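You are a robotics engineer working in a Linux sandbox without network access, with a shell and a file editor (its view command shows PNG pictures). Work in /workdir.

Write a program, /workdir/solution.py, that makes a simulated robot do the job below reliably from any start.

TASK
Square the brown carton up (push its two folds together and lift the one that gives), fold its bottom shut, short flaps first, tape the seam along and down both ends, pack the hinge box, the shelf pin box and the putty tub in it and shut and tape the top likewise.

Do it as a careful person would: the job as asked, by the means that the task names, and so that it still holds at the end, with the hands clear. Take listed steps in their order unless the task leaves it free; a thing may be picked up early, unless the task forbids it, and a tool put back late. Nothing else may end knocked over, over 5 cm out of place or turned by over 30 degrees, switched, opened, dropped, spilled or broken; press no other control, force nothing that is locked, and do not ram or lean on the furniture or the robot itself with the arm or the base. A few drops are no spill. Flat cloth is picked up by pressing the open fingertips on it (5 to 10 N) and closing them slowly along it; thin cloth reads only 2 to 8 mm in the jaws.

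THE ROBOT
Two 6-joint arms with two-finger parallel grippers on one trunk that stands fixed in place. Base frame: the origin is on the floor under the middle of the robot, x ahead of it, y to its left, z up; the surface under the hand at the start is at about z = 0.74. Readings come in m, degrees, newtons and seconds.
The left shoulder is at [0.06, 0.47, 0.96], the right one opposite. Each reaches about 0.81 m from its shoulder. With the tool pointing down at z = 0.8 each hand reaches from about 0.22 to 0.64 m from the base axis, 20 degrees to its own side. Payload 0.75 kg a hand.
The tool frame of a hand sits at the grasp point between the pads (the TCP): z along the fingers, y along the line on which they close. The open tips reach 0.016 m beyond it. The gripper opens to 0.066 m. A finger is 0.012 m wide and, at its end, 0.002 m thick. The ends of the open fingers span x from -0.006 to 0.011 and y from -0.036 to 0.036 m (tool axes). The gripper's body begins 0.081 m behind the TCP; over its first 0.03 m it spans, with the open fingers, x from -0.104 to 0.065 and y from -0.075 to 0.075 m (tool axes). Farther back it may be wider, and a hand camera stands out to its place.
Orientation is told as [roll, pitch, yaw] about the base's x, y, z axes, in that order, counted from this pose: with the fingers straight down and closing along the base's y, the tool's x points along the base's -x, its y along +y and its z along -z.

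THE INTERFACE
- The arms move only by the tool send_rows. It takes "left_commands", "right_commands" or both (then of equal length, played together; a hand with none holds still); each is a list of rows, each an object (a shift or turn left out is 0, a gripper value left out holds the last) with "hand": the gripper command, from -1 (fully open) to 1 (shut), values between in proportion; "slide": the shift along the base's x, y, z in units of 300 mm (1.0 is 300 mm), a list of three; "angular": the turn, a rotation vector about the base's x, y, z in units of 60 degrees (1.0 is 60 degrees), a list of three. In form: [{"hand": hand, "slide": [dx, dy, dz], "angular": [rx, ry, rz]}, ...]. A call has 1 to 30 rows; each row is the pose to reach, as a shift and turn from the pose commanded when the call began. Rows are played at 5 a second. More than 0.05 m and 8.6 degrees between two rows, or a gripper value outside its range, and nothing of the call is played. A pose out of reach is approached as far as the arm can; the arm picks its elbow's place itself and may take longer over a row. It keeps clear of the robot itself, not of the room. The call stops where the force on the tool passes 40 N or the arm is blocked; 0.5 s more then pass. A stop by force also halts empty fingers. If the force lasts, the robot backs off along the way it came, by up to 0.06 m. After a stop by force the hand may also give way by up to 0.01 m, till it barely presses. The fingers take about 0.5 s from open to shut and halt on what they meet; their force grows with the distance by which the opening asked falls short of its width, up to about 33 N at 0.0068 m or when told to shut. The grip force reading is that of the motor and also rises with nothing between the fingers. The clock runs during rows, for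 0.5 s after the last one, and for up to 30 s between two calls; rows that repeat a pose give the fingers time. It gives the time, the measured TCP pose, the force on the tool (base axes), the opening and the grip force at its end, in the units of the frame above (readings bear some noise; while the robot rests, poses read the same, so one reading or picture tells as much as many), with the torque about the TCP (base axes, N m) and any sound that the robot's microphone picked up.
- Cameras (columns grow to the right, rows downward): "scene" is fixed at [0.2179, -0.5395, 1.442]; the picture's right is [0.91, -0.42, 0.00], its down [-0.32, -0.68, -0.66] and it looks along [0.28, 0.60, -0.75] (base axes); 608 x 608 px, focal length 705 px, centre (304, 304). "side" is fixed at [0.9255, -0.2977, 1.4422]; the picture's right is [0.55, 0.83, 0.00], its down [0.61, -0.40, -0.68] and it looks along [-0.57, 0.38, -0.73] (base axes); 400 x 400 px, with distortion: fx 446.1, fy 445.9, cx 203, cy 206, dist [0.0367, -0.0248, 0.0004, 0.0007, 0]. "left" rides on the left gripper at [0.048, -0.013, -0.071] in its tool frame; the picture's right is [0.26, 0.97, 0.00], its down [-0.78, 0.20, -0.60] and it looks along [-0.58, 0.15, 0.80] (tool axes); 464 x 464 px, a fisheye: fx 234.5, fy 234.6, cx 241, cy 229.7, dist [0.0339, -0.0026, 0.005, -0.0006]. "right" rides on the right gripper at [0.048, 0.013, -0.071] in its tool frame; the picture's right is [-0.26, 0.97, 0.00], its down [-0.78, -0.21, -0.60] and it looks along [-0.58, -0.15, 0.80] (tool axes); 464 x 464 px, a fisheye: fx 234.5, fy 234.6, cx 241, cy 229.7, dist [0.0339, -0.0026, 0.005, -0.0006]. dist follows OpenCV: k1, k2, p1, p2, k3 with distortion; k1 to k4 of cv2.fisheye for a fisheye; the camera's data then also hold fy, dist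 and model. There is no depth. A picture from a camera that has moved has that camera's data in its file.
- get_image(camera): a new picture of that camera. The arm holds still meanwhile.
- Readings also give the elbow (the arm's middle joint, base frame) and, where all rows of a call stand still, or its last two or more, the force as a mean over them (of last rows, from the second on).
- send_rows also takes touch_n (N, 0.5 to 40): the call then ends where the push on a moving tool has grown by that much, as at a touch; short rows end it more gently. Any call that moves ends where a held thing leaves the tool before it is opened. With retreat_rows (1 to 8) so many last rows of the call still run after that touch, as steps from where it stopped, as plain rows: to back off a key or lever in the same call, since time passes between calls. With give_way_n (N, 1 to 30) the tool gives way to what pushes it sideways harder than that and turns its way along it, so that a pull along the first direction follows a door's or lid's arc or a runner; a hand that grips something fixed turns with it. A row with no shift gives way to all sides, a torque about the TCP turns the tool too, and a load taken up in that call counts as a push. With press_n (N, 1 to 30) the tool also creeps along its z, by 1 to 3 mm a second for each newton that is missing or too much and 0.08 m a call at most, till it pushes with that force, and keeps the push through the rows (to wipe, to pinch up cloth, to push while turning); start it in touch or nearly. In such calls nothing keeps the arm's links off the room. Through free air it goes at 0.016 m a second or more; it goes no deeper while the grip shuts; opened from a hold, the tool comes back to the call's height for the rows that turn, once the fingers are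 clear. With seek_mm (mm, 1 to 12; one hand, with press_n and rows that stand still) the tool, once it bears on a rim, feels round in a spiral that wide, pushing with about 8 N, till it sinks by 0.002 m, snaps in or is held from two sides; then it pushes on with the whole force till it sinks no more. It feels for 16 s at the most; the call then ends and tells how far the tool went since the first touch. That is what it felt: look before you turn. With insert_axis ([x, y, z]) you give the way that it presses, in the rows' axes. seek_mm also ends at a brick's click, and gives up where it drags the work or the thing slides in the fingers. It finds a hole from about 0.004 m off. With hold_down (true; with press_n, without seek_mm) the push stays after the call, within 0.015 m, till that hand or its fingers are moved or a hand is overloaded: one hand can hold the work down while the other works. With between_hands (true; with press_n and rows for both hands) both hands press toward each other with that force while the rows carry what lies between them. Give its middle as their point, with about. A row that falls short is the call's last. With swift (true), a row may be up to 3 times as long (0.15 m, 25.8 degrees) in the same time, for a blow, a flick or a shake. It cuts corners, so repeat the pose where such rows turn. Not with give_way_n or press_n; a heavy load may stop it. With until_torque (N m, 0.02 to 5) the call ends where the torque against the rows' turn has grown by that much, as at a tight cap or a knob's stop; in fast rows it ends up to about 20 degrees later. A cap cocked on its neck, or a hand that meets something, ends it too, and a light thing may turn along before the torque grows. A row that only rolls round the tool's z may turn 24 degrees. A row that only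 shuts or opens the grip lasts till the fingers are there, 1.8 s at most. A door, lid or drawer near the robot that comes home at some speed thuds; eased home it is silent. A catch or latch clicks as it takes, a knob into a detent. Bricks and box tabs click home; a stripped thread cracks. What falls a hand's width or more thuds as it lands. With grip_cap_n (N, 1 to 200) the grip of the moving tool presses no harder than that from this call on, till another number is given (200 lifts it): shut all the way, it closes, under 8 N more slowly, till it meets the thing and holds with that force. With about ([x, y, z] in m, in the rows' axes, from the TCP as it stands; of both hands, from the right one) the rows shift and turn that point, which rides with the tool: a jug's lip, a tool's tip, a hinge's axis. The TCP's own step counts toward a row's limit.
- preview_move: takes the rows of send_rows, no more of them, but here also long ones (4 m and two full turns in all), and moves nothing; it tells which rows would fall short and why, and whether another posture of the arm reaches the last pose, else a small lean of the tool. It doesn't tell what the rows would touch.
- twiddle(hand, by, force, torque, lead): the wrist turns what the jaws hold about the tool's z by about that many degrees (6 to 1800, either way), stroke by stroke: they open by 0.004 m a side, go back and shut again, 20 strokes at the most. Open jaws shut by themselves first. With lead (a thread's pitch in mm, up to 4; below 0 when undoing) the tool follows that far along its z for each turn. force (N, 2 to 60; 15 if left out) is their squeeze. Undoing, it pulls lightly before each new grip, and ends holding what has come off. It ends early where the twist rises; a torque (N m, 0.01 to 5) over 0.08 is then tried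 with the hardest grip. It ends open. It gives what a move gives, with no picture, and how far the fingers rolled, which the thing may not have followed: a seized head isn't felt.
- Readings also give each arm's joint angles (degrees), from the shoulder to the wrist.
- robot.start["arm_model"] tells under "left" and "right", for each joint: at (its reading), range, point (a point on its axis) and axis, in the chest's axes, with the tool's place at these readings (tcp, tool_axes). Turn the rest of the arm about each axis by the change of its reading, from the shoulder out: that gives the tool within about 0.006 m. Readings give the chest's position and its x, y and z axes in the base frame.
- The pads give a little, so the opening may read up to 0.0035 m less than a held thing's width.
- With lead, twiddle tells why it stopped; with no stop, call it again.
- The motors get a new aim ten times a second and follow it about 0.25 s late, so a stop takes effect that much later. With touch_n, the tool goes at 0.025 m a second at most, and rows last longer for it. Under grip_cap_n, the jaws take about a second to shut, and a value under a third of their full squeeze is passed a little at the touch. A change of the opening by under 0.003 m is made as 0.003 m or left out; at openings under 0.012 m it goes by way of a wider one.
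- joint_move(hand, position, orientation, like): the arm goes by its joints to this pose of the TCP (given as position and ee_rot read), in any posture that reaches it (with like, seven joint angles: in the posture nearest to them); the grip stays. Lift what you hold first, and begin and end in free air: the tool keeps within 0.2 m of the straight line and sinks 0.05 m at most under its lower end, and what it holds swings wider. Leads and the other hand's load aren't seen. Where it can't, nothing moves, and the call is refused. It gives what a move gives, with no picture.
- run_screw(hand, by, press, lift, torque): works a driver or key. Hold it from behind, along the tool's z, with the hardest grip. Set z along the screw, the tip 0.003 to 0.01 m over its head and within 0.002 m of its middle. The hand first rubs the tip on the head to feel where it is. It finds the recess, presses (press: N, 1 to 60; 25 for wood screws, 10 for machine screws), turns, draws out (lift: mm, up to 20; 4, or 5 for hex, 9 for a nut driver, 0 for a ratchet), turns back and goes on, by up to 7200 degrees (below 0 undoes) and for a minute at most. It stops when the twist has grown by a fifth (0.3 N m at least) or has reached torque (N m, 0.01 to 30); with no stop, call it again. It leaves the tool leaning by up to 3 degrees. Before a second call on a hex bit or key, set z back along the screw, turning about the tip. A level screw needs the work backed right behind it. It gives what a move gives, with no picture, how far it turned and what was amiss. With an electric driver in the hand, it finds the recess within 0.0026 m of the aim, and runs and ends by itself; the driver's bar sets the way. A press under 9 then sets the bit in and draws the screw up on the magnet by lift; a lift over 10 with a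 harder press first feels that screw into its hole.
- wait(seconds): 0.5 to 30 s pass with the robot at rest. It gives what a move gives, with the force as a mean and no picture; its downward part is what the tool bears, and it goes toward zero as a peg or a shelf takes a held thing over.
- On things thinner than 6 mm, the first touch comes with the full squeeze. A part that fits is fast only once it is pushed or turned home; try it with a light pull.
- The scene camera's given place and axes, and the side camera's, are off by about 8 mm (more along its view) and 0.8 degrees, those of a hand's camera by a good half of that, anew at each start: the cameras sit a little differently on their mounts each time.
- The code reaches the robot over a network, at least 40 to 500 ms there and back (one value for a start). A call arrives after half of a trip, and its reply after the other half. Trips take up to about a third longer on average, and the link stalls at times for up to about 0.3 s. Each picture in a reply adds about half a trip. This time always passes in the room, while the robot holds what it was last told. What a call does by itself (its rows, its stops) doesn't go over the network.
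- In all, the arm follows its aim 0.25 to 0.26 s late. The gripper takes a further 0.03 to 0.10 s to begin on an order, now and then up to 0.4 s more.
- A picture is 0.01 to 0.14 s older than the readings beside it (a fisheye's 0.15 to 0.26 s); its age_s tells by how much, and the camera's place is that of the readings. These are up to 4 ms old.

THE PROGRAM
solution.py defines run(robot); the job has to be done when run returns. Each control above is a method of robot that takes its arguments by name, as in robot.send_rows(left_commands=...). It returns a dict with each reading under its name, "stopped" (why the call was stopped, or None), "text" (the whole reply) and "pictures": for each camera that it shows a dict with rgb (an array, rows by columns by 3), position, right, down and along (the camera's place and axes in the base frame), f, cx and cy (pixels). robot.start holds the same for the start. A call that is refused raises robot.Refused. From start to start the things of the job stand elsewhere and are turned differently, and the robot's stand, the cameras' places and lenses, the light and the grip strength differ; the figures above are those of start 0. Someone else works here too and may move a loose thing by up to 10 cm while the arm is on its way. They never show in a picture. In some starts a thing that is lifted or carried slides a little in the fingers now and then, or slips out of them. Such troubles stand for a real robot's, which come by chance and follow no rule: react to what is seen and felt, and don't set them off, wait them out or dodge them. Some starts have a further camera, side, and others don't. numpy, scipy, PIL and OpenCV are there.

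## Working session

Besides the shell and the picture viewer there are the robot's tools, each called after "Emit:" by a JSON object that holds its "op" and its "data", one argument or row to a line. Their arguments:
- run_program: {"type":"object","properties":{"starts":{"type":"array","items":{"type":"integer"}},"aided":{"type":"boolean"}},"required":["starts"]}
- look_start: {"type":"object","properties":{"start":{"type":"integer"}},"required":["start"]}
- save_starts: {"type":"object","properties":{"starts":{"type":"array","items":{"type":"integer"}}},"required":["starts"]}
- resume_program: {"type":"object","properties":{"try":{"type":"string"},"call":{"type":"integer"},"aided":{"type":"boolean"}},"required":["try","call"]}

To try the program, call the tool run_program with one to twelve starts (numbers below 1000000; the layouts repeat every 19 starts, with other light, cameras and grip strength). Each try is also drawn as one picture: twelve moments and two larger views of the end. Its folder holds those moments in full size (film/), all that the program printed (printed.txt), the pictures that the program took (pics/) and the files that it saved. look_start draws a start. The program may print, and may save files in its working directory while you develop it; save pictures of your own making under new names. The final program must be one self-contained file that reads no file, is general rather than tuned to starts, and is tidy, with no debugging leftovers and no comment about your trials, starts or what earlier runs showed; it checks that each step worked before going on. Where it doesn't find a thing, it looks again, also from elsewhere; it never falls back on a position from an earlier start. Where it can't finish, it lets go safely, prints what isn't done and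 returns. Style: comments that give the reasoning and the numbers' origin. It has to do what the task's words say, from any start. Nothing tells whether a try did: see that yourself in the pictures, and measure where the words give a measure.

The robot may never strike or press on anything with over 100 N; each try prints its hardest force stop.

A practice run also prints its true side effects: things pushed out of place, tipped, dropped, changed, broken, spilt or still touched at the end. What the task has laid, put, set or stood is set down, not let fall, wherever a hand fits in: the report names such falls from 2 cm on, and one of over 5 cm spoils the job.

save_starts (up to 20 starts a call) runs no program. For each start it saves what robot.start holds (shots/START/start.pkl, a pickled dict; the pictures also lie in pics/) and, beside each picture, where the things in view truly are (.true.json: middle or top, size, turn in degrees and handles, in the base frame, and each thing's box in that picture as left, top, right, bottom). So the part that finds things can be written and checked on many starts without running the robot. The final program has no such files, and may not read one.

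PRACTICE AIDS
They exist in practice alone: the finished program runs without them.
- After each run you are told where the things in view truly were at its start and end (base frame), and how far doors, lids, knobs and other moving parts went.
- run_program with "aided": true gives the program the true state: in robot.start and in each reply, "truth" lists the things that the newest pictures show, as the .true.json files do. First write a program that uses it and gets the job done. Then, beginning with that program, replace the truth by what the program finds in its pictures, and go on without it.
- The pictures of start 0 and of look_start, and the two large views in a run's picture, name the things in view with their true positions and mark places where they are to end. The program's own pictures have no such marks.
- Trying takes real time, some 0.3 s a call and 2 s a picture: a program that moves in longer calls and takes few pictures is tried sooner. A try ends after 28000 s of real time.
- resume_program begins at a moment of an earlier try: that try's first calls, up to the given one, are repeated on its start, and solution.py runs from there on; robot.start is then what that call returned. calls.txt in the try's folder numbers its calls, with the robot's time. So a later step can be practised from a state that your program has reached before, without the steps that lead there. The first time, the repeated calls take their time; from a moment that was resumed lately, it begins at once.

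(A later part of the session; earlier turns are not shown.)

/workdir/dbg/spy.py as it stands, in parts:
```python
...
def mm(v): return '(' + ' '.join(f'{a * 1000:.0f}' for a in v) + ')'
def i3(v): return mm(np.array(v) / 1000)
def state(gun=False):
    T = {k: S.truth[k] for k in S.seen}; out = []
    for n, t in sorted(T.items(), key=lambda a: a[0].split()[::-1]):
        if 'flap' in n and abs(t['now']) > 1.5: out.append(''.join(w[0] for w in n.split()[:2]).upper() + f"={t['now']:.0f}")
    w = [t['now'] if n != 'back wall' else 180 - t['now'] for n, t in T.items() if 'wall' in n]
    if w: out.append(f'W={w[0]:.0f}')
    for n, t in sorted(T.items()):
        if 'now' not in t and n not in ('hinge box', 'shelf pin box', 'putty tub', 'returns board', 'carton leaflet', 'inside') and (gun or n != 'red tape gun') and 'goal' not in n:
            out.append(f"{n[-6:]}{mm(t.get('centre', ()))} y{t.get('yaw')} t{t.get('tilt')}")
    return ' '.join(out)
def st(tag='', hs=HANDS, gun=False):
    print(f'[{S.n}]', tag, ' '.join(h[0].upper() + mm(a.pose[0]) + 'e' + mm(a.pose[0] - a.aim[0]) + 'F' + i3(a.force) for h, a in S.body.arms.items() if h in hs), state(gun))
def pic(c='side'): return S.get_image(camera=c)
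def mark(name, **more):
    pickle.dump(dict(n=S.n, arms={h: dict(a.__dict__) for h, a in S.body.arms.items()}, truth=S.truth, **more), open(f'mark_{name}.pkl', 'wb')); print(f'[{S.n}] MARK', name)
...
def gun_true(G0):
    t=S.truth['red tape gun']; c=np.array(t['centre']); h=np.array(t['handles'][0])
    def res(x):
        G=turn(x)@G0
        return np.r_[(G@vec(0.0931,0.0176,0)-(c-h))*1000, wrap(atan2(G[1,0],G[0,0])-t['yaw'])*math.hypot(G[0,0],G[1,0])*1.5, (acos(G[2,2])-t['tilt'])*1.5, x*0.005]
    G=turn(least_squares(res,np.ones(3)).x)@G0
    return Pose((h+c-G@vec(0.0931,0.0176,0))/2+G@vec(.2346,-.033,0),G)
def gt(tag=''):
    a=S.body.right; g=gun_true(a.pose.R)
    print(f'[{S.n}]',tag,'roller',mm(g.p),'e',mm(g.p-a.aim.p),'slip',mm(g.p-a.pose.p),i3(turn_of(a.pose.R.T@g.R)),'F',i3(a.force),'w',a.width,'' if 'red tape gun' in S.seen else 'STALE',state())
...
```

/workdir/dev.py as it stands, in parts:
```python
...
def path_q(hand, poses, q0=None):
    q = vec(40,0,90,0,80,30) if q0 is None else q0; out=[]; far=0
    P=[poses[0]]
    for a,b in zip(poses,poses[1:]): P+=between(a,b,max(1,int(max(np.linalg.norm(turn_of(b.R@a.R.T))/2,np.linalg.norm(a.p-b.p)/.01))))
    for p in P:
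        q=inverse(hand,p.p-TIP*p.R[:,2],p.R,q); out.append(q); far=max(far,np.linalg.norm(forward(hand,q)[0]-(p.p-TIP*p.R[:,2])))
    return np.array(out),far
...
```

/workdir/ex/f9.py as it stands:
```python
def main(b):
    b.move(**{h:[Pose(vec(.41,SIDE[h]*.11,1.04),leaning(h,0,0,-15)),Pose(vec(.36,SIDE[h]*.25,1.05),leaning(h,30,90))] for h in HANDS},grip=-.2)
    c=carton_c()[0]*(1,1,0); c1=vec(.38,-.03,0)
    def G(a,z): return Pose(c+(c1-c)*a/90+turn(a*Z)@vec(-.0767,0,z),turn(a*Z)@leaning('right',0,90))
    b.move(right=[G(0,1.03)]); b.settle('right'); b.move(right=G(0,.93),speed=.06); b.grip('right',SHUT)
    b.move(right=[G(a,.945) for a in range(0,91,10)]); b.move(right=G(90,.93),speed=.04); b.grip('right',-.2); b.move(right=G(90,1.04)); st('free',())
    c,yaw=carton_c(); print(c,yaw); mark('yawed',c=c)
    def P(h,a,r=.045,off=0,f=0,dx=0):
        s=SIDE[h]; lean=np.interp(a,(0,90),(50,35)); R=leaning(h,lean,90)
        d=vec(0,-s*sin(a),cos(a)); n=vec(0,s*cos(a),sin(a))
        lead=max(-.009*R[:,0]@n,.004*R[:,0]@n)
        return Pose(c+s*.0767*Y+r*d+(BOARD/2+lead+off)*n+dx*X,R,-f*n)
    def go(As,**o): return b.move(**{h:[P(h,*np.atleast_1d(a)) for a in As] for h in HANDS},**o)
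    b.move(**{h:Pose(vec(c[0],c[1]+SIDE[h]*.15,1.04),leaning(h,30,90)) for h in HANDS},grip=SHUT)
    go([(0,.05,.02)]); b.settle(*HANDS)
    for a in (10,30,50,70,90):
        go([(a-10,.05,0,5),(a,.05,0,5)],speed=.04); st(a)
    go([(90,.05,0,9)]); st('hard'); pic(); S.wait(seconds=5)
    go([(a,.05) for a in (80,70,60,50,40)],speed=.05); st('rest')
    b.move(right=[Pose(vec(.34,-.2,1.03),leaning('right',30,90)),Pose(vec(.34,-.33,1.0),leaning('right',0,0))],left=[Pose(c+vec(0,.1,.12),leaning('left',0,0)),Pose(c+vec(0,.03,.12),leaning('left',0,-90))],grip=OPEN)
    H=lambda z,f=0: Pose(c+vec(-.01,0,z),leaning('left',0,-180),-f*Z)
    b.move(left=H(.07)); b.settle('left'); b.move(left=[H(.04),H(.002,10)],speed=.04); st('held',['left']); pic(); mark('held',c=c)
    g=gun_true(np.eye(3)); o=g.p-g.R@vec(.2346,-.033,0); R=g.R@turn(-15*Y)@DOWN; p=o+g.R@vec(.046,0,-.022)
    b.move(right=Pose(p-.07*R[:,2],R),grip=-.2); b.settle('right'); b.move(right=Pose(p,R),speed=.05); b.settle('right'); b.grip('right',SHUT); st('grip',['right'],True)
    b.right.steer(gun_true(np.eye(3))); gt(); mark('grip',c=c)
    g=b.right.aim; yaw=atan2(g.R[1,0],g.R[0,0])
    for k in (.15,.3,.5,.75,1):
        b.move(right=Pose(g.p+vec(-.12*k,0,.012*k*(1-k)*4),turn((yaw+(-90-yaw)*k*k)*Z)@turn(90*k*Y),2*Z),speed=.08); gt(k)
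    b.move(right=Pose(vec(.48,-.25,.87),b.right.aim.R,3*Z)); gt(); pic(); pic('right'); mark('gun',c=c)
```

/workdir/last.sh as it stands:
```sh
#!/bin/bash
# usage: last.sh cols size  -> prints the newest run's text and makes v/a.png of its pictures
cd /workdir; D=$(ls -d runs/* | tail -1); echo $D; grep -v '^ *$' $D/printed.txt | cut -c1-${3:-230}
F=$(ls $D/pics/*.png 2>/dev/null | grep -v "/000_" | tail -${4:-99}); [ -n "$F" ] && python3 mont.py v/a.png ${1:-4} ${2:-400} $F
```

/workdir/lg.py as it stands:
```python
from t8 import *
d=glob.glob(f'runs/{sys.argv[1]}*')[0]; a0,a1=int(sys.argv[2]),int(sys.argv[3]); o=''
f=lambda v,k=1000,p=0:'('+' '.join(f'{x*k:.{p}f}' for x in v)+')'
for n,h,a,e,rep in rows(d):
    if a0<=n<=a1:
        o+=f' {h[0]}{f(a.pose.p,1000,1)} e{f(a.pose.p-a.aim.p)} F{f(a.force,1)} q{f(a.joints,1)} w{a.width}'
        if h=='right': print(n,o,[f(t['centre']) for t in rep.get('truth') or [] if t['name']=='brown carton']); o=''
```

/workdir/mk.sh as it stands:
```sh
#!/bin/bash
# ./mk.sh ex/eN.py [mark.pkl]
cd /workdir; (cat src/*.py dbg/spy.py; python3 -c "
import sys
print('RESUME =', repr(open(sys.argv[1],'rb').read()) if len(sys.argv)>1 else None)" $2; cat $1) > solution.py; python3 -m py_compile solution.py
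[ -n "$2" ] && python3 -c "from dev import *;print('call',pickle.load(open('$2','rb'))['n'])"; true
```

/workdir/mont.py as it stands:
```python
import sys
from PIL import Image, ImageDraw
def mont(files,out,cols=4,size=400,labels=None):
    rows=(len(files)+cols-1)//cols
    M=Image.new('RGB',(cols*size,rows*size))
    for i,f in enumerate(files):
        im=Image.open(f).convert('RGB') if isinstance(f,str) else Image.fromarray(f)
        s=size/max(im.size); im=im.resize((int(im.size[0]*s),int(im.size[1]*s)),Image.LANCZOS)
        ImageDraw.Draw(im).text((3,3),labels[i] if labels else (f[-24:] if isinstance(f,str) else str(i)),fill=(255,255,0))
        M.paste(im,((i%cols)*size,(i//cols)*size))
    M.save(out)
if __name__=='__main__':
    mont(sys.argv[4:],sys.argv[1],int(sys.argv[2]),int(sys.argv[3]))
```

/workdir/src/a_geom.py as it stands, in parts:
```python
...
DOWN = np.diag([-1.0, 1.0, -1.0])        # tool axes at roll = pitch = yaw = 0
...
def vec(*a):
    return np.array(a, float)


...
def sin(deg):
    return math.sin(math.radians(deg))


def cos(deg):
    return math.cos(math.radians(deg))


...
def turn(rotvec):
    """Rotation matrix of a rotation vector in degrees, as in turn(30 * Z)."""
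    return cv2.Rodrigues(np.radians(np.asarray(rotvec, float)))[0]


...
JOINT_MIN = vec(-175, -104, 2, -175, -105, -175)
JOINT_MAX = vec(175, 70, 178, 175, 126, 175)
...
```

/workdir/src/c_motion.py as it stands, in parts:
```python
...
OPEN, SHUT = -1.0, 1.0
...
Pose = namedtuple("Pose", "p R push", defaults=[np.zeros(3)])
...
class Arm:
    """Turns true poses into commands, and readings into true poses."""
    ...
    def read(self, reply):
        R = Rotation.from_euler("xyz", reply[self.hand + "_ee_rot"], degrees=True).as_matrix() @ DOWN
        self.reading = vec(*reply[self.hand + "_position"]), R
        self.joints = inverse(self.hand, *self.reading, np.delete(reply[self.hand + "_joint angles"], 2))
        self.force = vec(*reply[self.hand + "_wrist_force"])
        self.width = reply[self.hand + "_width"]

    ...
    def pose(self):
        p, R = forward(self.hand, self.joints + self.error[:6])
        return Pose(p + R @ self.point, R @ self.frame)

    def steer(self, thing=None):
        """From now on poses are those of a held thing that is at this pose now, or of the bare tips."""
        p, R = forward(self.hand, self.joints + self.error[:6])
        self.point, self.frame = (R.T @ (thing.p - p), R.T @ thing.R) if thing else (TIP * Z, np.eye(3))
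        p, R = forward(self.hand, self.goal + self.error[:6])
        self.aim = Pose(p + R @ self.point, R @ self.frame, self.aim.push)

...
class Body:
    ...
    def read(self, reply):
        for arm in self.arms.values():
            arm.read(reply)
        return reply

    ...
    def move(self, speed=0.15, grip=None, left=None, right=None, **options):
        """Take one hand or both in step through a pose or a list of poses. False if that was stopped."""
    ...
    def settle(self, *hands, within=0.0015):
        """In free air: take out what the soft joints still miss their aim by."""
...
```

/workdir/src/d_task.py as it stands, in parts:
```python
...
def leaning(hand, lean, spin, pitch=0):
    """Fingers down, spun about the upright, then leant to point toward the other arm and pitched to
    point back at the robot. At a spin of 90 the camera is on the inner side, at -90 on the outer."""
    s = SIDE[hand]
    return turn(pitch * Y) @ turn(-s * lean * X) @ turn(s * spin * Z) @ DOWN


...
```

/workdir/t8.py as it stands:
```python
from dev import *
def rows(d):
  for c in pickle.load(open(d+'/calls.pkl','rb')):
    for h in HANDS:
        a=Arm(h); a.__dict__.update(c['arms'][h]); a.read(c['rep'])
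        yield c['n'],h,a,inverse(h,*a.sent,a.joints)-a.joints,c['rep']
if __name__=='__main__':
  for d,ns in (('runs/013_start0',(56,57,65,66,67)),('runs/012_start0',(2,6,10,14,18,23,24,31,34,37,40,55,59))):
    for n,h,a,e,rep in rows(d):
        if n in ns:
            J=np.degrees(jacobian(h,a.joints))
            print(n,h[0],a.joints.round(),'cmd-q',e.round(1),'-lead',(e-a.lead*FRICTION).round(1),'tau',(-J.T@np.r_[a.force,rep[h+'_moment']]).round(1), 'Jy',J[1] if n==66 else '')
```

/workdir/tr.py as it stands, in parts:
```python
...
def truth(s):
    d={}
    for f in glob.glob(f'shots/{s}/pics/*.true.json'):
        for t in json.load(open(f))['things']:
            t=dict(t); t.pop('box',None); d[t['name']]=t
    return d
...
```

Emit:
{"op": "resume_program", "data": {
  "try": "027_start0",
  "call": 119,
  "aided": true
}}

```text
start 0: the program ran to its end; ended at 512 s after 47 calls; force stops 0; side effects: return carton front bottom is still touched; carton tape gun is still touched; picture: runs/028_start0/film.png
truly, at the start (base frame, m): brown carton middle [0.38, -0.095, 0.742], turned 90.0 degrees; hinge box middle [0.45, 0.378, 0.77], turned -94.0 degrees; brown carton inside top [0.425, -0.095, 0.818], turned 90.0 degrees; shelf pin box middle [0.36, 0.38, 0.767], turned -86.0 degrees; putty tub middle [0.275, 0.381, 0.772], turned -91.0 degrees; brown carton front top flap middle [0.291, -0.095, 0.742], turned to 0.0 degrees (shut 90.0, open 0.0); brown carton back top flap middle [0.291, 0.055, 0.751], turned to 0.0 degrees (shut 90.0, open 0.0); brown carton left top flap middle [0.295, -0.13, 0.748], turned to 0.0 degrees (shut 90.0, open 0.0); brown carton back wall middle [0.38, 0.055, 0.751], turned to 178.0 degrees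 (shut 90.0, open 0.0); brown carton left wall middle [0.38, -0.13, 0.748], turned to 2.0 degrees (shut 90.0, open 0.0); returns board middle [0.365, 0.379, 0.746], turned -91.0 degrees; brown carton right top flap middle [0.295, 0.09, 0.744], turned to -0.0 degrees (shut 90.0, open 0.0); brown carton left bottom flap middle [0.465, -0.13, 0.748], turned to 0.0 degrees (shut 90.0, open 0.0); brown carton front bottom flap middle [0.469, -0.095, 0.742], turned to 0.0 degrees (shut 90.0, open 0.0); brown carton back bottom flap middle [0.469, 0.055, 0.751], turned to 0.0 degrees (shut 90.0, open 0.0); red tape gun middle [0.384, -0.331, 0.769], turned 11.0 degrees
truly, at the end (base frame, m): brown carton middle [0.377, 0.012, 0.866], turned -178.0 degrees; hinge box middle [0.45, 0.378, 0.77], turned -94.0 degrees; brown carton inside top [0.379, -0.065, 0.911], turned -178.0 degrees; shelf pin box middle [0.36, 0.38, 0.767], turned -86.0 degrees; putty tub middle [0.275, 0.381, 0.772], turned -91.0 degrees; brown carton front bottom flap middle [0.378, -0.023, 0.933], turned to 64.4 degrees (shut 90.0, open 0.0); brown carton right bottom flap middle [0.302, -0.069, 0.909], turned to 95.8 degrees (shut 90.0, open 0.0); red tape gun middle [0.535, -0.241, 1.007], turned 93.0 degrees; brown carton back bottom flap middle [0.374, -0.112, 0.94], turned to 52.3 degrees (shut 90.0, open 0.0); brown carton left bottom flap middle [0.45, -0.062, 0.909], turned to 96.2 degrees (shut 90.0, open 0.0); brown carton right wall middle [0.264, -0.069, 0.866], turned to 87.4 degrees (shut 90.0, open 0.0); brown carton back wall middle [0.375, -0.142, 0.866], turned to 92.6 degrees (shut 90.0, open 0.0); brown carton left wall middle [0.488, -0.062, 0.866], turned to 87.4 degrees (shut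 90.0, open 0.0); brown carton front top flap middle [0.377, 0.015, 0.778], turned to -5.9 degrees (shut 90.0, open 0.0); brown carton right top flap middle [0.264, -0.068, 0.781], turned to 0.0 degrees (shut 90.0, open 0.0); brown carton back top flap middle [0.375, -0.139, 0.778], turned to 4.9 degrees (shut 90.0, open 0.0)
truly, parts that move: brown carton front top flap turns from 90 (shut) to 0 (open) degrees: 0 at the start, -5.9 to 1.9 on the way, -5.9 at the end; brown carton back top flap turns from 90 (shut) to 0 (open) degrees: 0 at the start, -1.2 to 5 on the way, 4.9 at the end; brown carton left top flap turns from 90 (shut) to 0 (open) degrees: 0 at the start, 0 to 0 on the way, -0 at the end; brown carton back wall turns from 90 (shut) to 0 (open) degrees: 178 at the start, 90.9 to 178 on the way, 92.6 at the end; brown carton left wall turns from 90 (shut) to 0 (open) degrees: 2 at the start, 2 to 89.1 on the way, 87.4 at the end; brown carton right top flap turns from 90 (shut) to 0 (open) degrees: -0 at the start, -0 to -0 on the way, 0 at the end; brown carton left bottom flap turns from 90 (shut) to 0 (open) degrees: 0 at the start, 0 to 158.8 on the way, 96.2 at the end; brown carton front bottom flap turns from 90 (shut) to 0 (open) degrees: 0 at the start, 0 to 90.5 on the way, 64.4 at the end
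```

```bash
cd /workdir && ./last.sh 4 400 200 4
```

```text
runs/028_start0
[131] free  LB=96 RB=96 W=88 carton(381 40 866) y-180.0 t90
[ 0.379 -0.037  0.917] 0.5729386976834832
[131] MARK yawed
[136] 10 L(381 39 968)e(2 1 0)F(-4 8 1) R(379 -111 968)e(0 -0 0)F(-4 -6 -0) BB=8 FB=10 LB=96 RB=96 W=87 carton(381 40 866) y-180.0 t90
[137] 30 L(386 25 962)e(7 6 -1)F(-5 9 3) R(384 -97 962)e(5 -6 -0)F(-3 -9 3) BB=24 FB=26 LB=96 RB=96 W=87 carton(381 40 866) y-180.0 t90
[138] 50 L(386 9 951)e(7 6 0)F(-4 9 5) R(384 -80 951)e(5 -4 1)F(-3 -8 4) BB=46 FB=46 LB=96 RB=96 W=87 carton(381 40 866) y-180.0 t90
[139] 70 L(386 -0 938)e(7 6 1)F(-2 7 6) R(383 -71 939)e(5 -4 2)F(-2 -6 6) BB=65 FB=66 LB=96 RB=96 W=87 carton(381 40 866) y-180.0 t90
[140] 90 L(386 -4 922)e(7 6 1)F(-2 5 6) R(383 -66 924)e(5 -3 3)F(-2 -3 7) BB=86 FB=88 LB=96 RB=96 FT=2 W=87 carton(381 41 866) y-180.0 t90
[141] hard L(386 -4 920)e(7 6 -1)F(-2 4 9) R(384 -66 920)e(5 -2 -1)F(-2 -4 8) BB=90 FB=90 LB=96 RB=96 FT=2 W=87 carton(381 41 866) y-180.0 t90
[144] rest L(379 12 953)e(0 2 -4)F(6 -5 0) R(378 -84 955)e(-0 -1 -2)F(5 4 -1) BB=52 FB=52 LB=96 RB=96 W=87 carton(377 41 866) y-180.0 t90
[152] held L(359 -27 921)e(-10 10 2)F(-4 3 21) BB=52 FB=64 LB=96 RB=96 BT=5 FT=-6 W=87 carton(377 12 866) y-178.0 t90
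[153] MARK held
[158] grip R(341 -357 745)e(-0 -0 -2)F(-0 1 7) BB=52 FB=64 LB=96 RB=96 BT=5 FT=-6 W=87 carton(377 12 866) y-178.0 t90 pe gun(384 -332 769) y12.0 t0
[158]  roller (533 -353 769) e (-0 1 -2) slip (0 0 0) (-0 -0 0) F (-0 1 7) w 0.0217  BB=52 FB=64 LB=96 RB=96 BT=5 FT=-6 W=87 carton(377 12 866) y-178.0 t90
[158] MARK grip
[159] 0.15 roller (515 -351 767) e (0 3 -10) slip (-1 -0 -11) (2 3 -0) F (0 -0 -8) w 0.0217  BB=52 FB=64 LB=96 RB=96 BT=5 FT=-6 W=87 carton(377 12 866) y-178.0 t90
[160] 0.3 roller (494 -354 769) e (-3 -1 -12) slip (-5 -2 -14) (-3 5 -0) F (-4 -0 -3) w 0.0216  BB=52 FB=64 LB=96 RB=96 BT=5 FT=-6 W=87 carton(377 12 866) y-178.0 t90
[161] 0.5 roller (456 -351 762) e (-17 3 -21) slip (-19 4 -22) (-2 9 -0) F (-4 -2 -5) w 0.0216  BB=52 FB=64 LB=96 RB=96 BT=5 FT=-6 W=87 carton(377 12 866) y-178.0 t90
[162] 0.75 roller (424 -339 769) e (-19 15 -11) slip (-20 22 -13) (0 10 -0) F (-6 -1 -5) w 0.0216  BB=52 FB=64 LB=96 RB=96 BT=5 FT=-6 W=87 carton(377 12 866) y-178.0 t90
[163] 1 roller (412 -330 765) e (-1 24 -6) slip (4 26 -1) (-5 9 0) F (5 -2 -7) w 0.0216  BB=52 FB=64 LB=96 RB=96 BT=5 FT=-6 W=87 carton(377 12 866) y-178.0 t90
[164]  roller (482 -220 868) e (2 30 -2) slip (4 28 -0) (-1 9 0) F (-6 -0 -2) w 0.0216  BB=52 FB=64 LB=96 RB=96 BT=5 FT=-6 W=87 carton(377 12 866) y-178.0 t90
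[166] MARK gun
```

View /workdir/v/a.png

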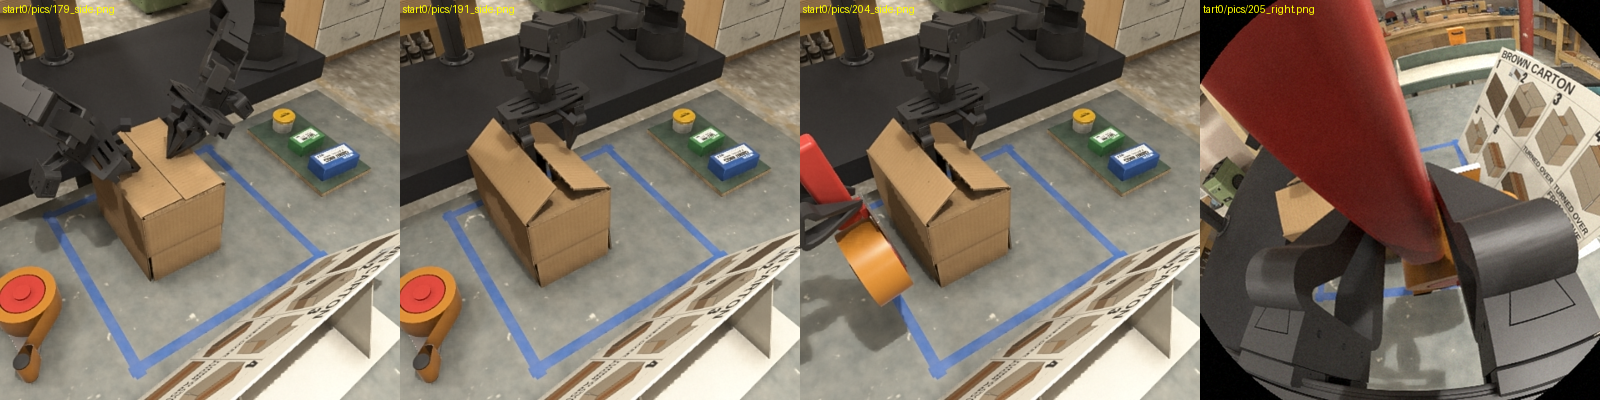

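```bash
cd /workdir; python3 lg.py 028 144 152 | sed 's/ r(.*w0[.0-9]*//' | cut -c1-150
```

```text
144  l(379.0 12.5 952.8) e(0 2 -4) F(6 -5 0) q(44 21 90 44 44 111) w0.0 ['(377 41 866)']
145  l(373.2 34.0 1031.0) e(-5 7 -6) F(0 1 -0) q(54 49 15 0 114 9) w0.0657 ['(377 41 866)']
146  l(362.1 20.1 1016.5) e(-16 27 -21) F(1 -2 1) q(56 49 17 0 112 -32) w0.0657 ['(377 41 866)']
147  l(352.4 -9.7 971.1) e(-16 27 -16) F(-2 5 -2) q(59 54 18 0 107 -120) w0.0657 ['(377 41 866)']
148  l(350.1 -6.2 964.4) e(-18 30 -23) F(-1 5 -1) q(58 55 16 1 109 -120) w0.0657 ['(377 41 866)']
149  l(351.3 -6.3 966.1) e(-17 30 -21) F(-0 -0 0) q(58 56 14 1 110 -120) w0.0657 ['(377 41 866)']
150  l(351.5 -5.6 965.5) e(-17 31 -21) F(-1 1 1) q(58 56 14 0 110 -120) w0.0657 ['(377 41 866)']
151  l(351.5 -5.7 965.4) e(-17 31 -22) F(-0 1 1) q(58 56 14 0 110 -120) w0.0657 ['(377 41 866)']
152  l(359.0 -26.8 920.8) e(-10 10 2) F(-4 3 21) q(59 58 19 0 101 -119) w0.066 ['(377 12 866)']
```

```bash
cd /workdir; cat >> dbg/spy.py <<'EOF'
_cf = Arm.command_for
def _command_for(a, pose):
    q0 = a.goal; out = _cf(a, pose); q = a.goal
    bad = q[2] < 25 or (q < JOINT_MIN + 2).any() or (q > JOINT_MAX - 2).any() or (np.abs(q - q0).max() > 40 and S.n > 2)
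    if bad and getattr(S, '__dict__').get('warned') != S.n: S.warned = S.n; print(f'[{S.n + 1}] LIMIT', a.hand, i3(q0), i3(q), mm(pose.p))
    return out
Arm.command_for = _command_for
EOF
python3 - <<'EOF'
s=open('ex/f9.py').read()
s=s.replace('c1=vec(.38,-.03,0)','c1=vec(.37,.035,0)')
i=s.index("    for a in (10,30,50,70,90):"); j=s.index("    g=gun_true(np.eye(3)); o=")
s=s[:i]+'''    go([(a,.055,0,7) for a in range(0,91,10)],speed=.04); st('shut')
    H=lambda y,lean,f: Pose(c+vec(-.02,y,.002),leaning('left',lean,0,-10),-f*Z)
    b.move(right=Pose(c+vec(.06,-.03,.005),leaning('right',55,90),-8*Z),speed=.05); b.move(left=H(.018,8,8),speed=.05); st('turned')
    b.move(left=H(0,8,8),grip=OPEN,speed=.04); st('open'); b.move(left=H(0,0,14)); pic()
    b.move(right=[Pose(c+vec(.06,-.12,.06),leaning('right',55,90)),Pose(vec(.34,-.33,1.0),leaning('right',0,0))]); st('held',['left']); pic(); mark('held',c=c)
'''+s[j:]
s=s.replace("; gt(k)","").replace("pic('right'); mark('gun'","mark('gun'")
open('ex/f9.py','w').write(s)
EOF
./mk.sh ex/f9.py runs/027_start0/mark_short.pkl
```

```text
call 119
```

Emit:
{"op": "resume_program", "data": {
  "try": "027_start0",
  "call": 119,
  "aided": true
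}}

```text
start 0: the program ran to its end; ended at 501 s after 41 calls; force stops 0; side effects: return carton back bottom is still touched; return carton front bottom is still touched; carton tape gun is still touched; picture: runs/029_start0/film.png
truly, at the start (base frame, m): brown carton middle [0.38, -0.095, 0.742], turned 90.0 degrees; hinge box middle [0.45, 0.378, 0.77], turned -94.0 degrees; brown carton inside top [0.425, -0.095, 0.818], turned 90.0 degrees; shelf pin box middle [0.36, 0.38, 0.767], turned -86.0 degrees; putty tub middle [0.275, 0.381, 0.772], turned -91.0 degrees; brown carton front top flap middle [0.291, -0.095, 0.742], turned to 0.0 degrees (shut 90.0, open 0.0); brown carton back top flap middle [0.291, 0.055, 0.751], turned to 0.0 degrees (shut 90.0, open 0.0); brown carton left top flap middle [0.295, -0.13, 0.748], turned to 0.0 degrees (shut 90.0, open 0.0); brown carton back wall middle [0.38, 0.055, 0.751], turned to 178.0 degrees (shut 90.0, open 0.0); brown carton left wall middle [0.38, -0.13, 0.748], turned to 2.0 degrees (shut 90.0, open 0.0); returns board middle [0.365, 0.379, 0.746], turned -91.0 degrees; brown carton right top flap middle [0.295, 0.09, 0.744], turned to -0.0 degrees (shut 90.0, open 0.0); brown carton left bottom flap middle [0.465, -0.13, 0.748], turned to 0.0 degrees (shut 90.0, open 0.0); brown carton front bottom flap middle [0.469, -0.095, 0.742], turned to 0.0 degrees (shut 90.0, open 0.0); brown carton back bottom flap middle [0.469, 0.055, 0.751], turned to 0.0 degrees (shut 90.0, open 0.0); red tape gun middle [0.384, -0.331, 0.769], turned 11.0 degrees
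truly, at the end (base frame, m): brown carton middle [0.372, 0.115, 0.866], turned 179.0 degrees; hinge box middle [0.45, 0.378, 0.77], turned -94.0 degrees; brown carton inside top [0.372, 0.038, 0.911], turned 179.0 degrees; shelf pin box middle [0.36, 0.38, 0.767], turned -86.0 degrees; putty tub middle [0.275, 0.381, 0.772], turned -91.0 degrees; brown carton back bottom flap middle [0.373, -0.001, 0.917], turned to 90.6 degrees (shut 90.0, open 0.0); brown carton front bottom flap middle [0.372, 0.077, 0.917], turned to 90.5 degrees (shut 90.0, open 0.0); brown carton right bottom flap middle [0.299, 0.039, 0.909], turned to 96.1 degrees (shut 90.0, open 0.0); red tape gun middle [0.532, -0.245, 1.009], turned 103.0 degrees; brown carton left bottom flap middle [0.447, 0.037, 0.909], turned to 96.3 degrees (shut 90.0, open 0.0); brown carton back wall middle [0.373, -0.039, 0.866], turned to 89.3 degrees (shut 90.0, open 0.0); brown carton right wall middle [0.261, 0.039, 0.866], turned to 90.7 degrees (shut 90.0, open 0.0); brown carton left wall middle [0.485, 0.037, 0.866], turned to 90.7 degrees (shut 90.0, open 0.0); brown carton back top flap middle [0.373, -0.037, 0.778], turned to 3.5 degrees (shut 90.0, open 0.0); brown carton front top flap middle [0.372, 0.11, 0.778], turned to 6.4 degrees (shut 90.0, open 0.0); brown carton right top flap middle [0.261, 0.039, 0.781], turned to 0.0 degrees (shut 90.0, open 0.0)
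truly, parts that move: brown carton front top flap turns from 90 (shut) to 0 (open) degrees: 0 at the start, 0 to 7.3 on the way, 6.4 at the end; brown carton back top flap turns from 90 (shut) to 0 (open) degrees: 0 at the start, -1.4 to 3.7 on the way, 3.5 at the end; brown carton left top flap turns from 90 (shut) to 0 (open) degrees: 0 at the start, 0 to 0 on the way, -0 at the end; brown carton back wall turns from 90 (shut) to 0 (open) degrees: 178 at the start, 89.3 to 178 on the way, 89.3 at the end; brown carton left wall turns from 90 (shut) to 0 (open) degrees: 2 at the start, 2 to 90.7 on the way, 90.7 at the end; brown carton right top flap turns from 90 (shut) to 0 (open) degrees: -0 at the start, -0 to -0 on the way, 0 at the end; brown carton left bottom flap turns from 90 (shut) to 0 (open) degrees: 0 at the start, 0 to 96.5 on the way, 96.3 at the end; brown carton front bottom flap turns from 90 (shut) to 0 (open) degrees: 0 at the start, 0 to 90.7 on the way, 90.5 at the end
```

```bash
cd /workdir && ./last.sh 3 400 200 4
```

```text
runs/029_start0
[121] LIMIT right (61 33 45 2 100 152) (63 50 12 1 117 154) (295 12 1030)
[122] LIMIT right (63 50 12 1 117 154) (63 50 12 1 117 154) (295 12 1030)
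[123] LIMIT right (63 50 12 1 117 154) (63 50 12 1 117 154) (295 12 1030)
[124] LIMIT right (63 50 12 1 117 154) (63 50 12 1 117 154) (295 12 1030)
[125] LIMIT right (63 50 12 1 117 154) (63 50 12 1 117 154) (295 12 1030)
[126] LIMIT right (63 50 12 1 117 154) (63 45 25 1 110 154) (295 12 1019)
[131] LIMIT right (53 40 36 1 104 54) (53 48 14 1 117 54) (370 -42 1040)
[131] free  LB=96 RB=96 W=88 carton(376 107 866) y180.0 t90
[0.372 0.03  0.917] 0.0
[131] MARK yawed
[137] shut L(374 54 920)e(2 2 -1)F(-4 5 8) R(375 6 920)e(2 -2 -1)F(-3 -6 8) BB=90 FB=90 LB=96 RB=96 W=88 carton(376 105 866) y180.0 t90
[139] turned L(364 56 920)e(12 8 1)F(8 -7 7) R(432 -0 921)e(-1 -0 -1)F(-1 -1 12) BB=91 FB=91 LB=96 RB=96 FT=3 W=90 carton(376 108 866) y-180.0 t90
[140] open L(358 31 924)e(5 1 5)F(-1 5 14) R(432 -0 921)e(-1 -0 -1)F(-1 0 10) BB=91 FB=91 LB=96 RB=97 BT=4 FT=6 W=91 carton(373 115 866) y179.0 t90
[143] held L(357 31 920)e(5 1 1)F(0 3 14) BB=91 FB=90 LB=96 RB=96 BT=3 FT=7 W=91 carton(373 115 866) y179.0 t90
[144] MARK held
[153] grip R(340 -357 747)e(-1 -0 0)F(3 0 1) BB=91 FB=90 LB=96 RB=96 BT=3 FT=7 W=91 carton(373 115 866) y179.0 t90 pe gun(385 -332 769) y12.0 t0
[153]  roller (534 -353 769) e (-1 -1 1) slip (0 0 -0) (0 0 0) F (3 0 1) w 0.0217  BB=91 FB=90 LB=96 RB=96 BT=3 FT=7 W=91 carton(373 115 866) y179.0 t90
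[153] MARK grip
[159]  roller (479 -232 868) e (-1 18 -2) slip (2 17 1) (1 6 -1) F (-6 -0 -3) w 0.0217  BB=91 FB=90 LB=96 RB=96 BT=4 FT=6 W=91 carton(372 115 866) y179.0 t90
[160] MARK gun
```

```bash
cd /workdir; python3 - <<'EOF'
s=open('dbg/spy.py').read()
s=s.replace("abs(t['now']) > 1.5","min(abs(t['now']), abs(t['now'] - 91), abs(t['now'] - 96)) > 1.5")
open('dbg/spy.py','w').write(s)
EOF
cat > ex/f10.py <<'EOF'
def main(b):
    c=vec(.373,.038,.919); U=turn(-90*Z)@turn(90*Y)
    b.right.steer(gun_true(U))
    def P(x,z,fx=0,fz=0,lean=0): return Pose(c+vec(x,0,z),turn(-lean*Y)@U,vec(fx,0,3-fz))
    b.move(right=[Pose(vec(.52,-.15,.87),U,3*Z),P(.15,-.055)]); b.settle('right'); gt('ready'); mark('ready')
    b.move(right=[P(.126,-.055),P(.126,-.055,-4)],speed=.03); gt('press'); print(S.last['text'][-300:]); pic()
    for z in (-.04,-.02,0):
        b.move(right=P(.126,z,-4),speed=.03); gt(z)
    pic()
    b.move(right=[P(.111+.014*cos(a),.013*sin(a),-4*cos(a),6*sin(a)) for a in (30,60,90)],speed=.03); gt('top')
    b.move(right=P(.09,.012,0,7),speed=.03); gt('in'); pic(); mark('in'); print(S.last['text'][-300:]); print(S.truth.keys())
EOF
./mk.sh ex/f10.py runs/029_start0/mark_gun.pkl
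```

```text
call 160
```

Emit:
{"op": "resume_program", "data": {
  "try": "029_start0",
  "call": 160,
  "aided": true
}}

```text
start 0: the program ran to its end; ended at 522 s after 14 calls; force stops 3, the hardest at 40 N; side effects: return carton back bottom is still touched; return carton front bottom is still touched; carton tape gun is still touched; picture: runs/030_start0/film.png
truly, at the start (base frame, m): brown carton middle [0.38, -0.095, 0.742], turned 90.0 degrees; hinge box middle [0.45, 0.378, 0.77], turned -94.0 degrees; brown carton inside top [0.425, -0.095, 0.818], turned 90.0 degrees; shelf pin box middle [0.36, 0.38, 0.767], turned -86.0 degrees; putty tub middle [0.275, 0.381, 0.772], turned -91.0 degrees; brown carton front top flap middle [0.291, -0.095, 0.742], turned to 0.0 degrees (shut 90.0, open 0.0); brown carton back top flap middle [0.291, 0.055, 0.751], turned to 0.0 degrees (shut 90.0, open 0.0); brown carton left top flap middle [0.295, -0.13, 0.748], turned to 0.0 degrees (shut 90.0, open 0.0); brown carton back wall middle [0.38, 0.055, 0.751], turned to 178.0 degrees (shut 90.0, open 0.0); brown carton left wall middle [0.38, -0.13, 0.748], turned to 2.0 degrees (shut 90.0, open 0.0); returns board middle [0.365, 0.379, 0.746], turned -91.0 degrees; brown carton right top flap middle [0.295, 0.09, 0.744], turned to -0.0 degrees (shut 90.0, open 0.0); brown carton left bottom flap middle [0.465, -0.13, 0.748], turned to 0.0 degrees (shut 90.0, open 0.0); brown carton front bottom flap middle [0.469, -0.095, 0.742], turned to 0.0 degrees (shut 90.0, open 0.0); brown carton back bottom flap middle [0.469, 0.055, 0.751], turned to 0.0 degrees (shut 90.0, open 0.0); red tape gun middle [0.384, -0.331, 0.769], turned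 11.0 degrees
truly, at the end (base frame, m): brown carton middle [0.372, 0.113, 0.866], turned 179.0 degrees; hinge box middle [0.45, 0.378, 0.77], turned -94.0 degrees; brown carton inside top [0.371, 0.036, 0.911], turned 179.0 degrees; shelf pin box middle [0.36, 0.38, 0.767], turned -86.0 degrees; putty tub middle [0.275, 0.381, 0.772], turned -91.0 degrees; brown carton back bottom flap middle [0.372, -0.003, 0.925], turned to 77.5 degrees (shut 90.0, open 0.0); brown carton front bottom flap middle [0.371, 0.075, 0.922], turned to 82.1 degrees (shut 90.0, open 0.0); brown carton right bottom flap middle [0.298, 0.038, 0.909], turned to 96.1 degrees (shut 90.0, open 0.0); red tape gun middle [0.557, 0.024, 0.893], turned -116.0 degrees; brown carton left bottom flap middle [0.446, 0.035, 0.909], turned to 96.3 degrees (shut 90.0, open 0.0); brown carton left wall middle [0.484, 0.035, 0.866], turned to 90.7 degrees (shut 90.0, open 0.0); brown carton back wall middle [0.372, -0.041, 0.866], turned to 89.3 degrees (shut 90.0, open 0.0); brown carton right wall middle [0.26, 0.037, 0.866], turned to 90.7 degrees (shut 90.0, open 0.0); brown carton left top flap middle [0.482, 0.035, 0.781], turned to 2.3 degrees (shut 90.0, open 0.0); brown carton back top flap middle [0.372, -0.038, 0.778], turned to 3.9 degrees (shut 90.0, open 0.0); brown carton front top flap middle [0.372, 0.11, 0.778], turned to 4.4 degrees (shut 90.0, open 0.0)
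truly, parts that move: brown carton front top flap turns from 90 (shut) to 0 (open) degrees: 0 at the start, 0 to 7.3 on the way, 4.4 at the end; brown carton back top flap turns from 90 (shut) to 0 (open) degrees: 0 at the start, -1.4 to 4 on the way, 3.9 at the end; brown carton left top flap turns from 90 (shut) to 0 (open) degrees: 0 at the start, 0 to 2.3 on the way, 2.3 at the end; brown carton back wall turns from 90 (shut) to 0 (open) degrees: 178 at the start, 89.2 to 178 on the way, 89.3 at the end; brown carton left wall turns from 90 (shut) to 0 (open) degrees: 2 at the start, 2 to 90.8 on the way, 90.7 at the end; brown carton right top flap turns from 90 (shut) to 0 (open) degrees: -0 at the start, -0 to -0 on the way, 0 at the end; brown carton left bottom flap turns from 90 (shut) to 0 (open) degrees: 0 at the start, 0 to 96.5 on the way, 96.3 at the end; brown carton front bottom flap turns from 90 (shut) to 0 (open) degrees: 0 at the start, 0 to 90.7 on the way, 82.1 at the end
```

```bash
cd /workdir && ./last.sh 3 500 260 3
```

```text
runs/030_start0
[161] LIMIT right (28 49 37 66 64 106) (31 58 20 61 66 115) (523 11 865)
[162] LIMIT right (33 62 12 59 66 120) (33 62 12 59 66 120) (523 38 864)
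[163] LIMIT right (33 62 12 59 66 120) (33 62 12 59 66 120) (523 38 864)
[164] LIMIT right (33 62 12 59 66 120) (33 62 12 59 66 120) (523 38 864)
[165] LIMIT right (33 62 12 59 66 120) (33 62 12 59 66 120) (523 38 864)
[165] ready roller (506 21 843) e (-17 -17 -21) slip (0 -0 0) (1 -0 -1) F (-4 -2 -2) w 0.0217  BT=4 FT=6 W=91 carton(372 115 866) y179.0 t90
[165] MARK ready
[166] LIMIT right (33 62 12 59 66 120) (33 62 12 59 66 120) (517 38 864)
[166] STOP stopped in row 5 (right hand): the force on the tool passed its limit at 40 N (the readings are from after the stop); the commanded pose is now the measured one
[166] press roller (497 19 781) e (4 -0 -1) slip (4 -0 -1) (-0 0 0) F (-10 -6 -4) w 0.0217  BB=89 FB=89 BT=4 FT=6 W=91 carton(372 114 866) y179.0 t90
hest position: [-0.0, -0.0001, 0.9599]
chest axes: [[1.0, 0.0, 0.0], [0.0, 1.0, 0.0], [0.0, 0.0, 1.0]]
stops so far: 1, the hardest at 40 N
stopped in row 5 (right hand): the force on the tool passed its limit at 40 N (the readings are from after the stop); the commanded pose is now the measured one
[168] LIMIT right (34 56 26 60 62 115) (34 56 25 60 62 115) (498 34 856)
[168] -0.04 roller (498 33 824) e (-1 -5 -55) slip (3 -2 -1) (-2 -0 0) F (30 18 -11) w 0.0217  BB=86 FB=88 BT=4 FT=6 W=91 carton(372 114 866) y179.0 t90
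[169] LIMIT right (34 56 21 60 63 118) (34 58 17 59 65 120) (499 38 884)
[169] STOP stopped in row 1 (right hand): the arm was blocked; the commanded pose is now the measured one
[169] KEY right hand out of reach, approached as far as the arm can : row 1 (row 1: the arm is stretched; short by 0.005 m and 1.0 degrees)
[169] -0.02 roller (497 30 819) e (3 -3 -0) slip (3 -3 -0) (-4 0 0) F (2 0 -4) w 0.0217  BB=84 FB=87 BT=4 FT=6 W=91 carton(372 114 866) y179.0 t90
[170] LIMIT right (35 62 20 59 64 117) (35 62 19 58 64 117) (495 33 825)
[170] KEY right hand out of reach, approached as far as the arm can : row 5 (row 5: the arm is stretched; short by 0.011 m and 1.0 degrees)
[170] 0 roller (498 30 837) e (-1 -8 -82) slip (2 -3 -1) (-2 -0 0) F (1 0 -7) w 0.0217  BB=83 FB=86 BT=4 FT=6 W=91 carton(372 114 866) y179.0 t90
[172] LIMIT right (34 57 12 57 68 125) (34 57 12 56 68 126) (498 38 922)
[172] STOP stopped in row 6 (right hand): the force on the tool passed its limit at 40 N (the readings are from after the stop); the commanded pose is now the measured one
[172] top roller (497 15 786) e (3 3 -1) slip (3 3 -1) (2 1 0) F (-7 -5 -3) w 0.0217  BB=80 FB=84 BT=4 FT=5 W=91 carton(372 114 866) y179.0 t90
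[173] LIMIT right (34 63 23 56 64 117) (34 61 24 56 63 117) (492 13 792)
[173] STOP stopped in row 6 (right hand): the force on the tool passed its limit at 40 N (the readings are from after the stop); the commanded pose is now the measured one
[173] in roller (495 3 759) e (4 1 -1) slip (4 1 -1) (1 1 0) F (-9 -7 -3) w 0.0217  BB=78 FB=82 BT=4 FT=4 LT=2 W=91 carton(372 113 866) y179.0 t90
[174] MARK in
hest position: [-0.0, -0.0001, 0.9599]
chest axes: [[1.0, 0.0, 0.0], [0.0, 1.0, 0.0], [0.0, 0.0, 1.0]]
stops so far: 4, the hardest at 40 N
stopped in row 6 (right hand): the force on the tool passed its limit at 40 N (the readings are from after the stop); the commanded pose is now the measured one
dict_keys(['brown carton', 'hinge box', 'inside', 'shelf pin box', 'putty tub', 'front top flap', 'back top flap', 'left top flap', 'back wall', 'left wall', 'returns board', 'right top flap', 'left bottom flap', 'front bottom flap', 'back bottom flap', 'red t
```

View /workdir/v/a.png

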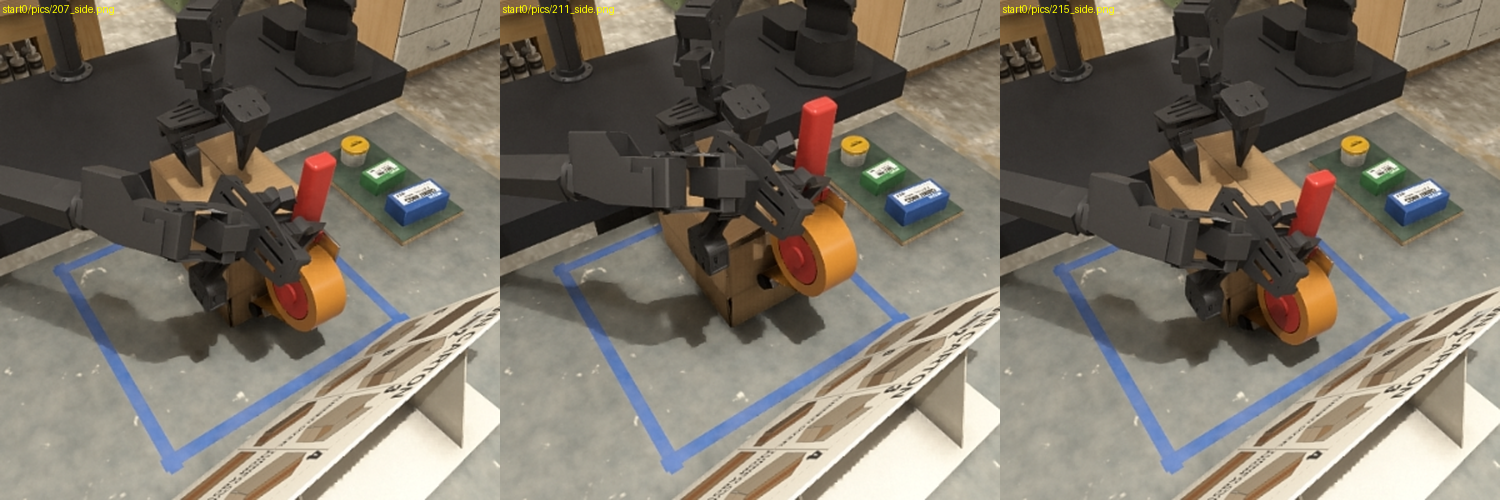

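```bash
cd /workdir; cat > t9.py <<'EOF'
from dev import *
def gunR(psi,lean): return turn(psi*Z)@turn(lean*Y)@turn(90*Z)@turn(90*Y)
for c in (vec(.35,-.02,0),vec(.39,-.02,0)):
 for al in (-15,0,7,22,45):
  GR=turn(-al*Y)@DOWN; print(c[0],'al',al,end=': ')
  def H(p,G): return Pose(p+G@(vec(.046,0,-.012)-vec(.2346,-.033,0))+.01*(G@GR)[:,2],G@GR)
  for psi in (110,120,135,150,165):
    m=turn(psi*Z)@X; Q=[]
    for top in (.92,.852):
        P=[H(c+s*m+(top+z)*Z,gunR(psi,b)) for s,z,b in ((-.14,-.055,0),(-.125,.012,0),(.11,.012,0),(.125,0,30),(.125,-.05,48))]
        Q.append(path_q('right',P,vec(-10,22,110,72,87,47))[0])
    Q=np.vstack(Q); print(f'psi{psi} q4>{Q[:,2].min():.0f} q6>{np.abs(Q[:,4]).min():.0f}',end=' | ')
  print()
EOF
python3 t9.py
```

```text
0.35 al -15: psi110 q4>44 q6>59 | psi120 q4>67 q6>57 | psi135 q4>91 q6>52 | psi150 q4>107 q6>52 | psi165 q4>90 q6>54 | 
0.35 al 0: psi110 q4>11 q6>44 | psi120 q4>53 q6>33 | psi135 q4>84 q6>28 | psi150 q4>104 q6>27 | psi165 q4>87 q6>30 | 
0.35 al 7: psi110 q4>11 q6>38 | psi120 q4>41 q6>23 | psi135 q4>78 q6>16 | psi150 q4>101 q6>15 | psi165 q4>84 q6>18 | 
0.35 al 22: psi110 q4>11 q6>29 | psi120 q4>11 q6>13 | psi135 q4>61 q6>3 | psi150 q4>91 q6>3 | psi165 q4>73 q6>6 | 
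0.35 al 45: psi110 q4>11 q6>29 | psi120 q4>11 q6>23 | psi135 q4>11 q6>24 | psi150 q4>65 q6>35 | psi165 q4>44 q6>32 | 
0.39 al -15: psi110 q4>41 q6>55 | psi120 q4>66 q6>54 | psi135 q4>90 q6>50 | psi150 q4>98 q6>50 | psi165 q4>79 q6>55 | 
0.39 al 0: psi110 q4>11 q6>40 | psi120 q4>52 q6>30 | psi135 q4>84 q6>26 | psi150 q4>95 q6>26 | psi165 q4>76 q6>31 | 
0.39 al 7: psi110 q4>11 q6>32 | psi120 q4>40 q6>19 | psi135 q4>78 q6>14 | psi150 q4>92 q6>14 | psi165 q4>73 q6>20 | 
0.39 al 22: psi110 q4>11 q6>24 | psi120 q4>11 q6>9 | psi135 q4>62 q6>2 | psi150 q4>82 q6>2 | psi165 q4>61 q6>6 | 
0.39 al 45: psi110 q4>11 q6>28 | psi120 q4>11 q6>23 | psi135 q4>11 q6>28 | psi150 q4>54 q6>37 | psi165 q4>11 q6>31 | 
```

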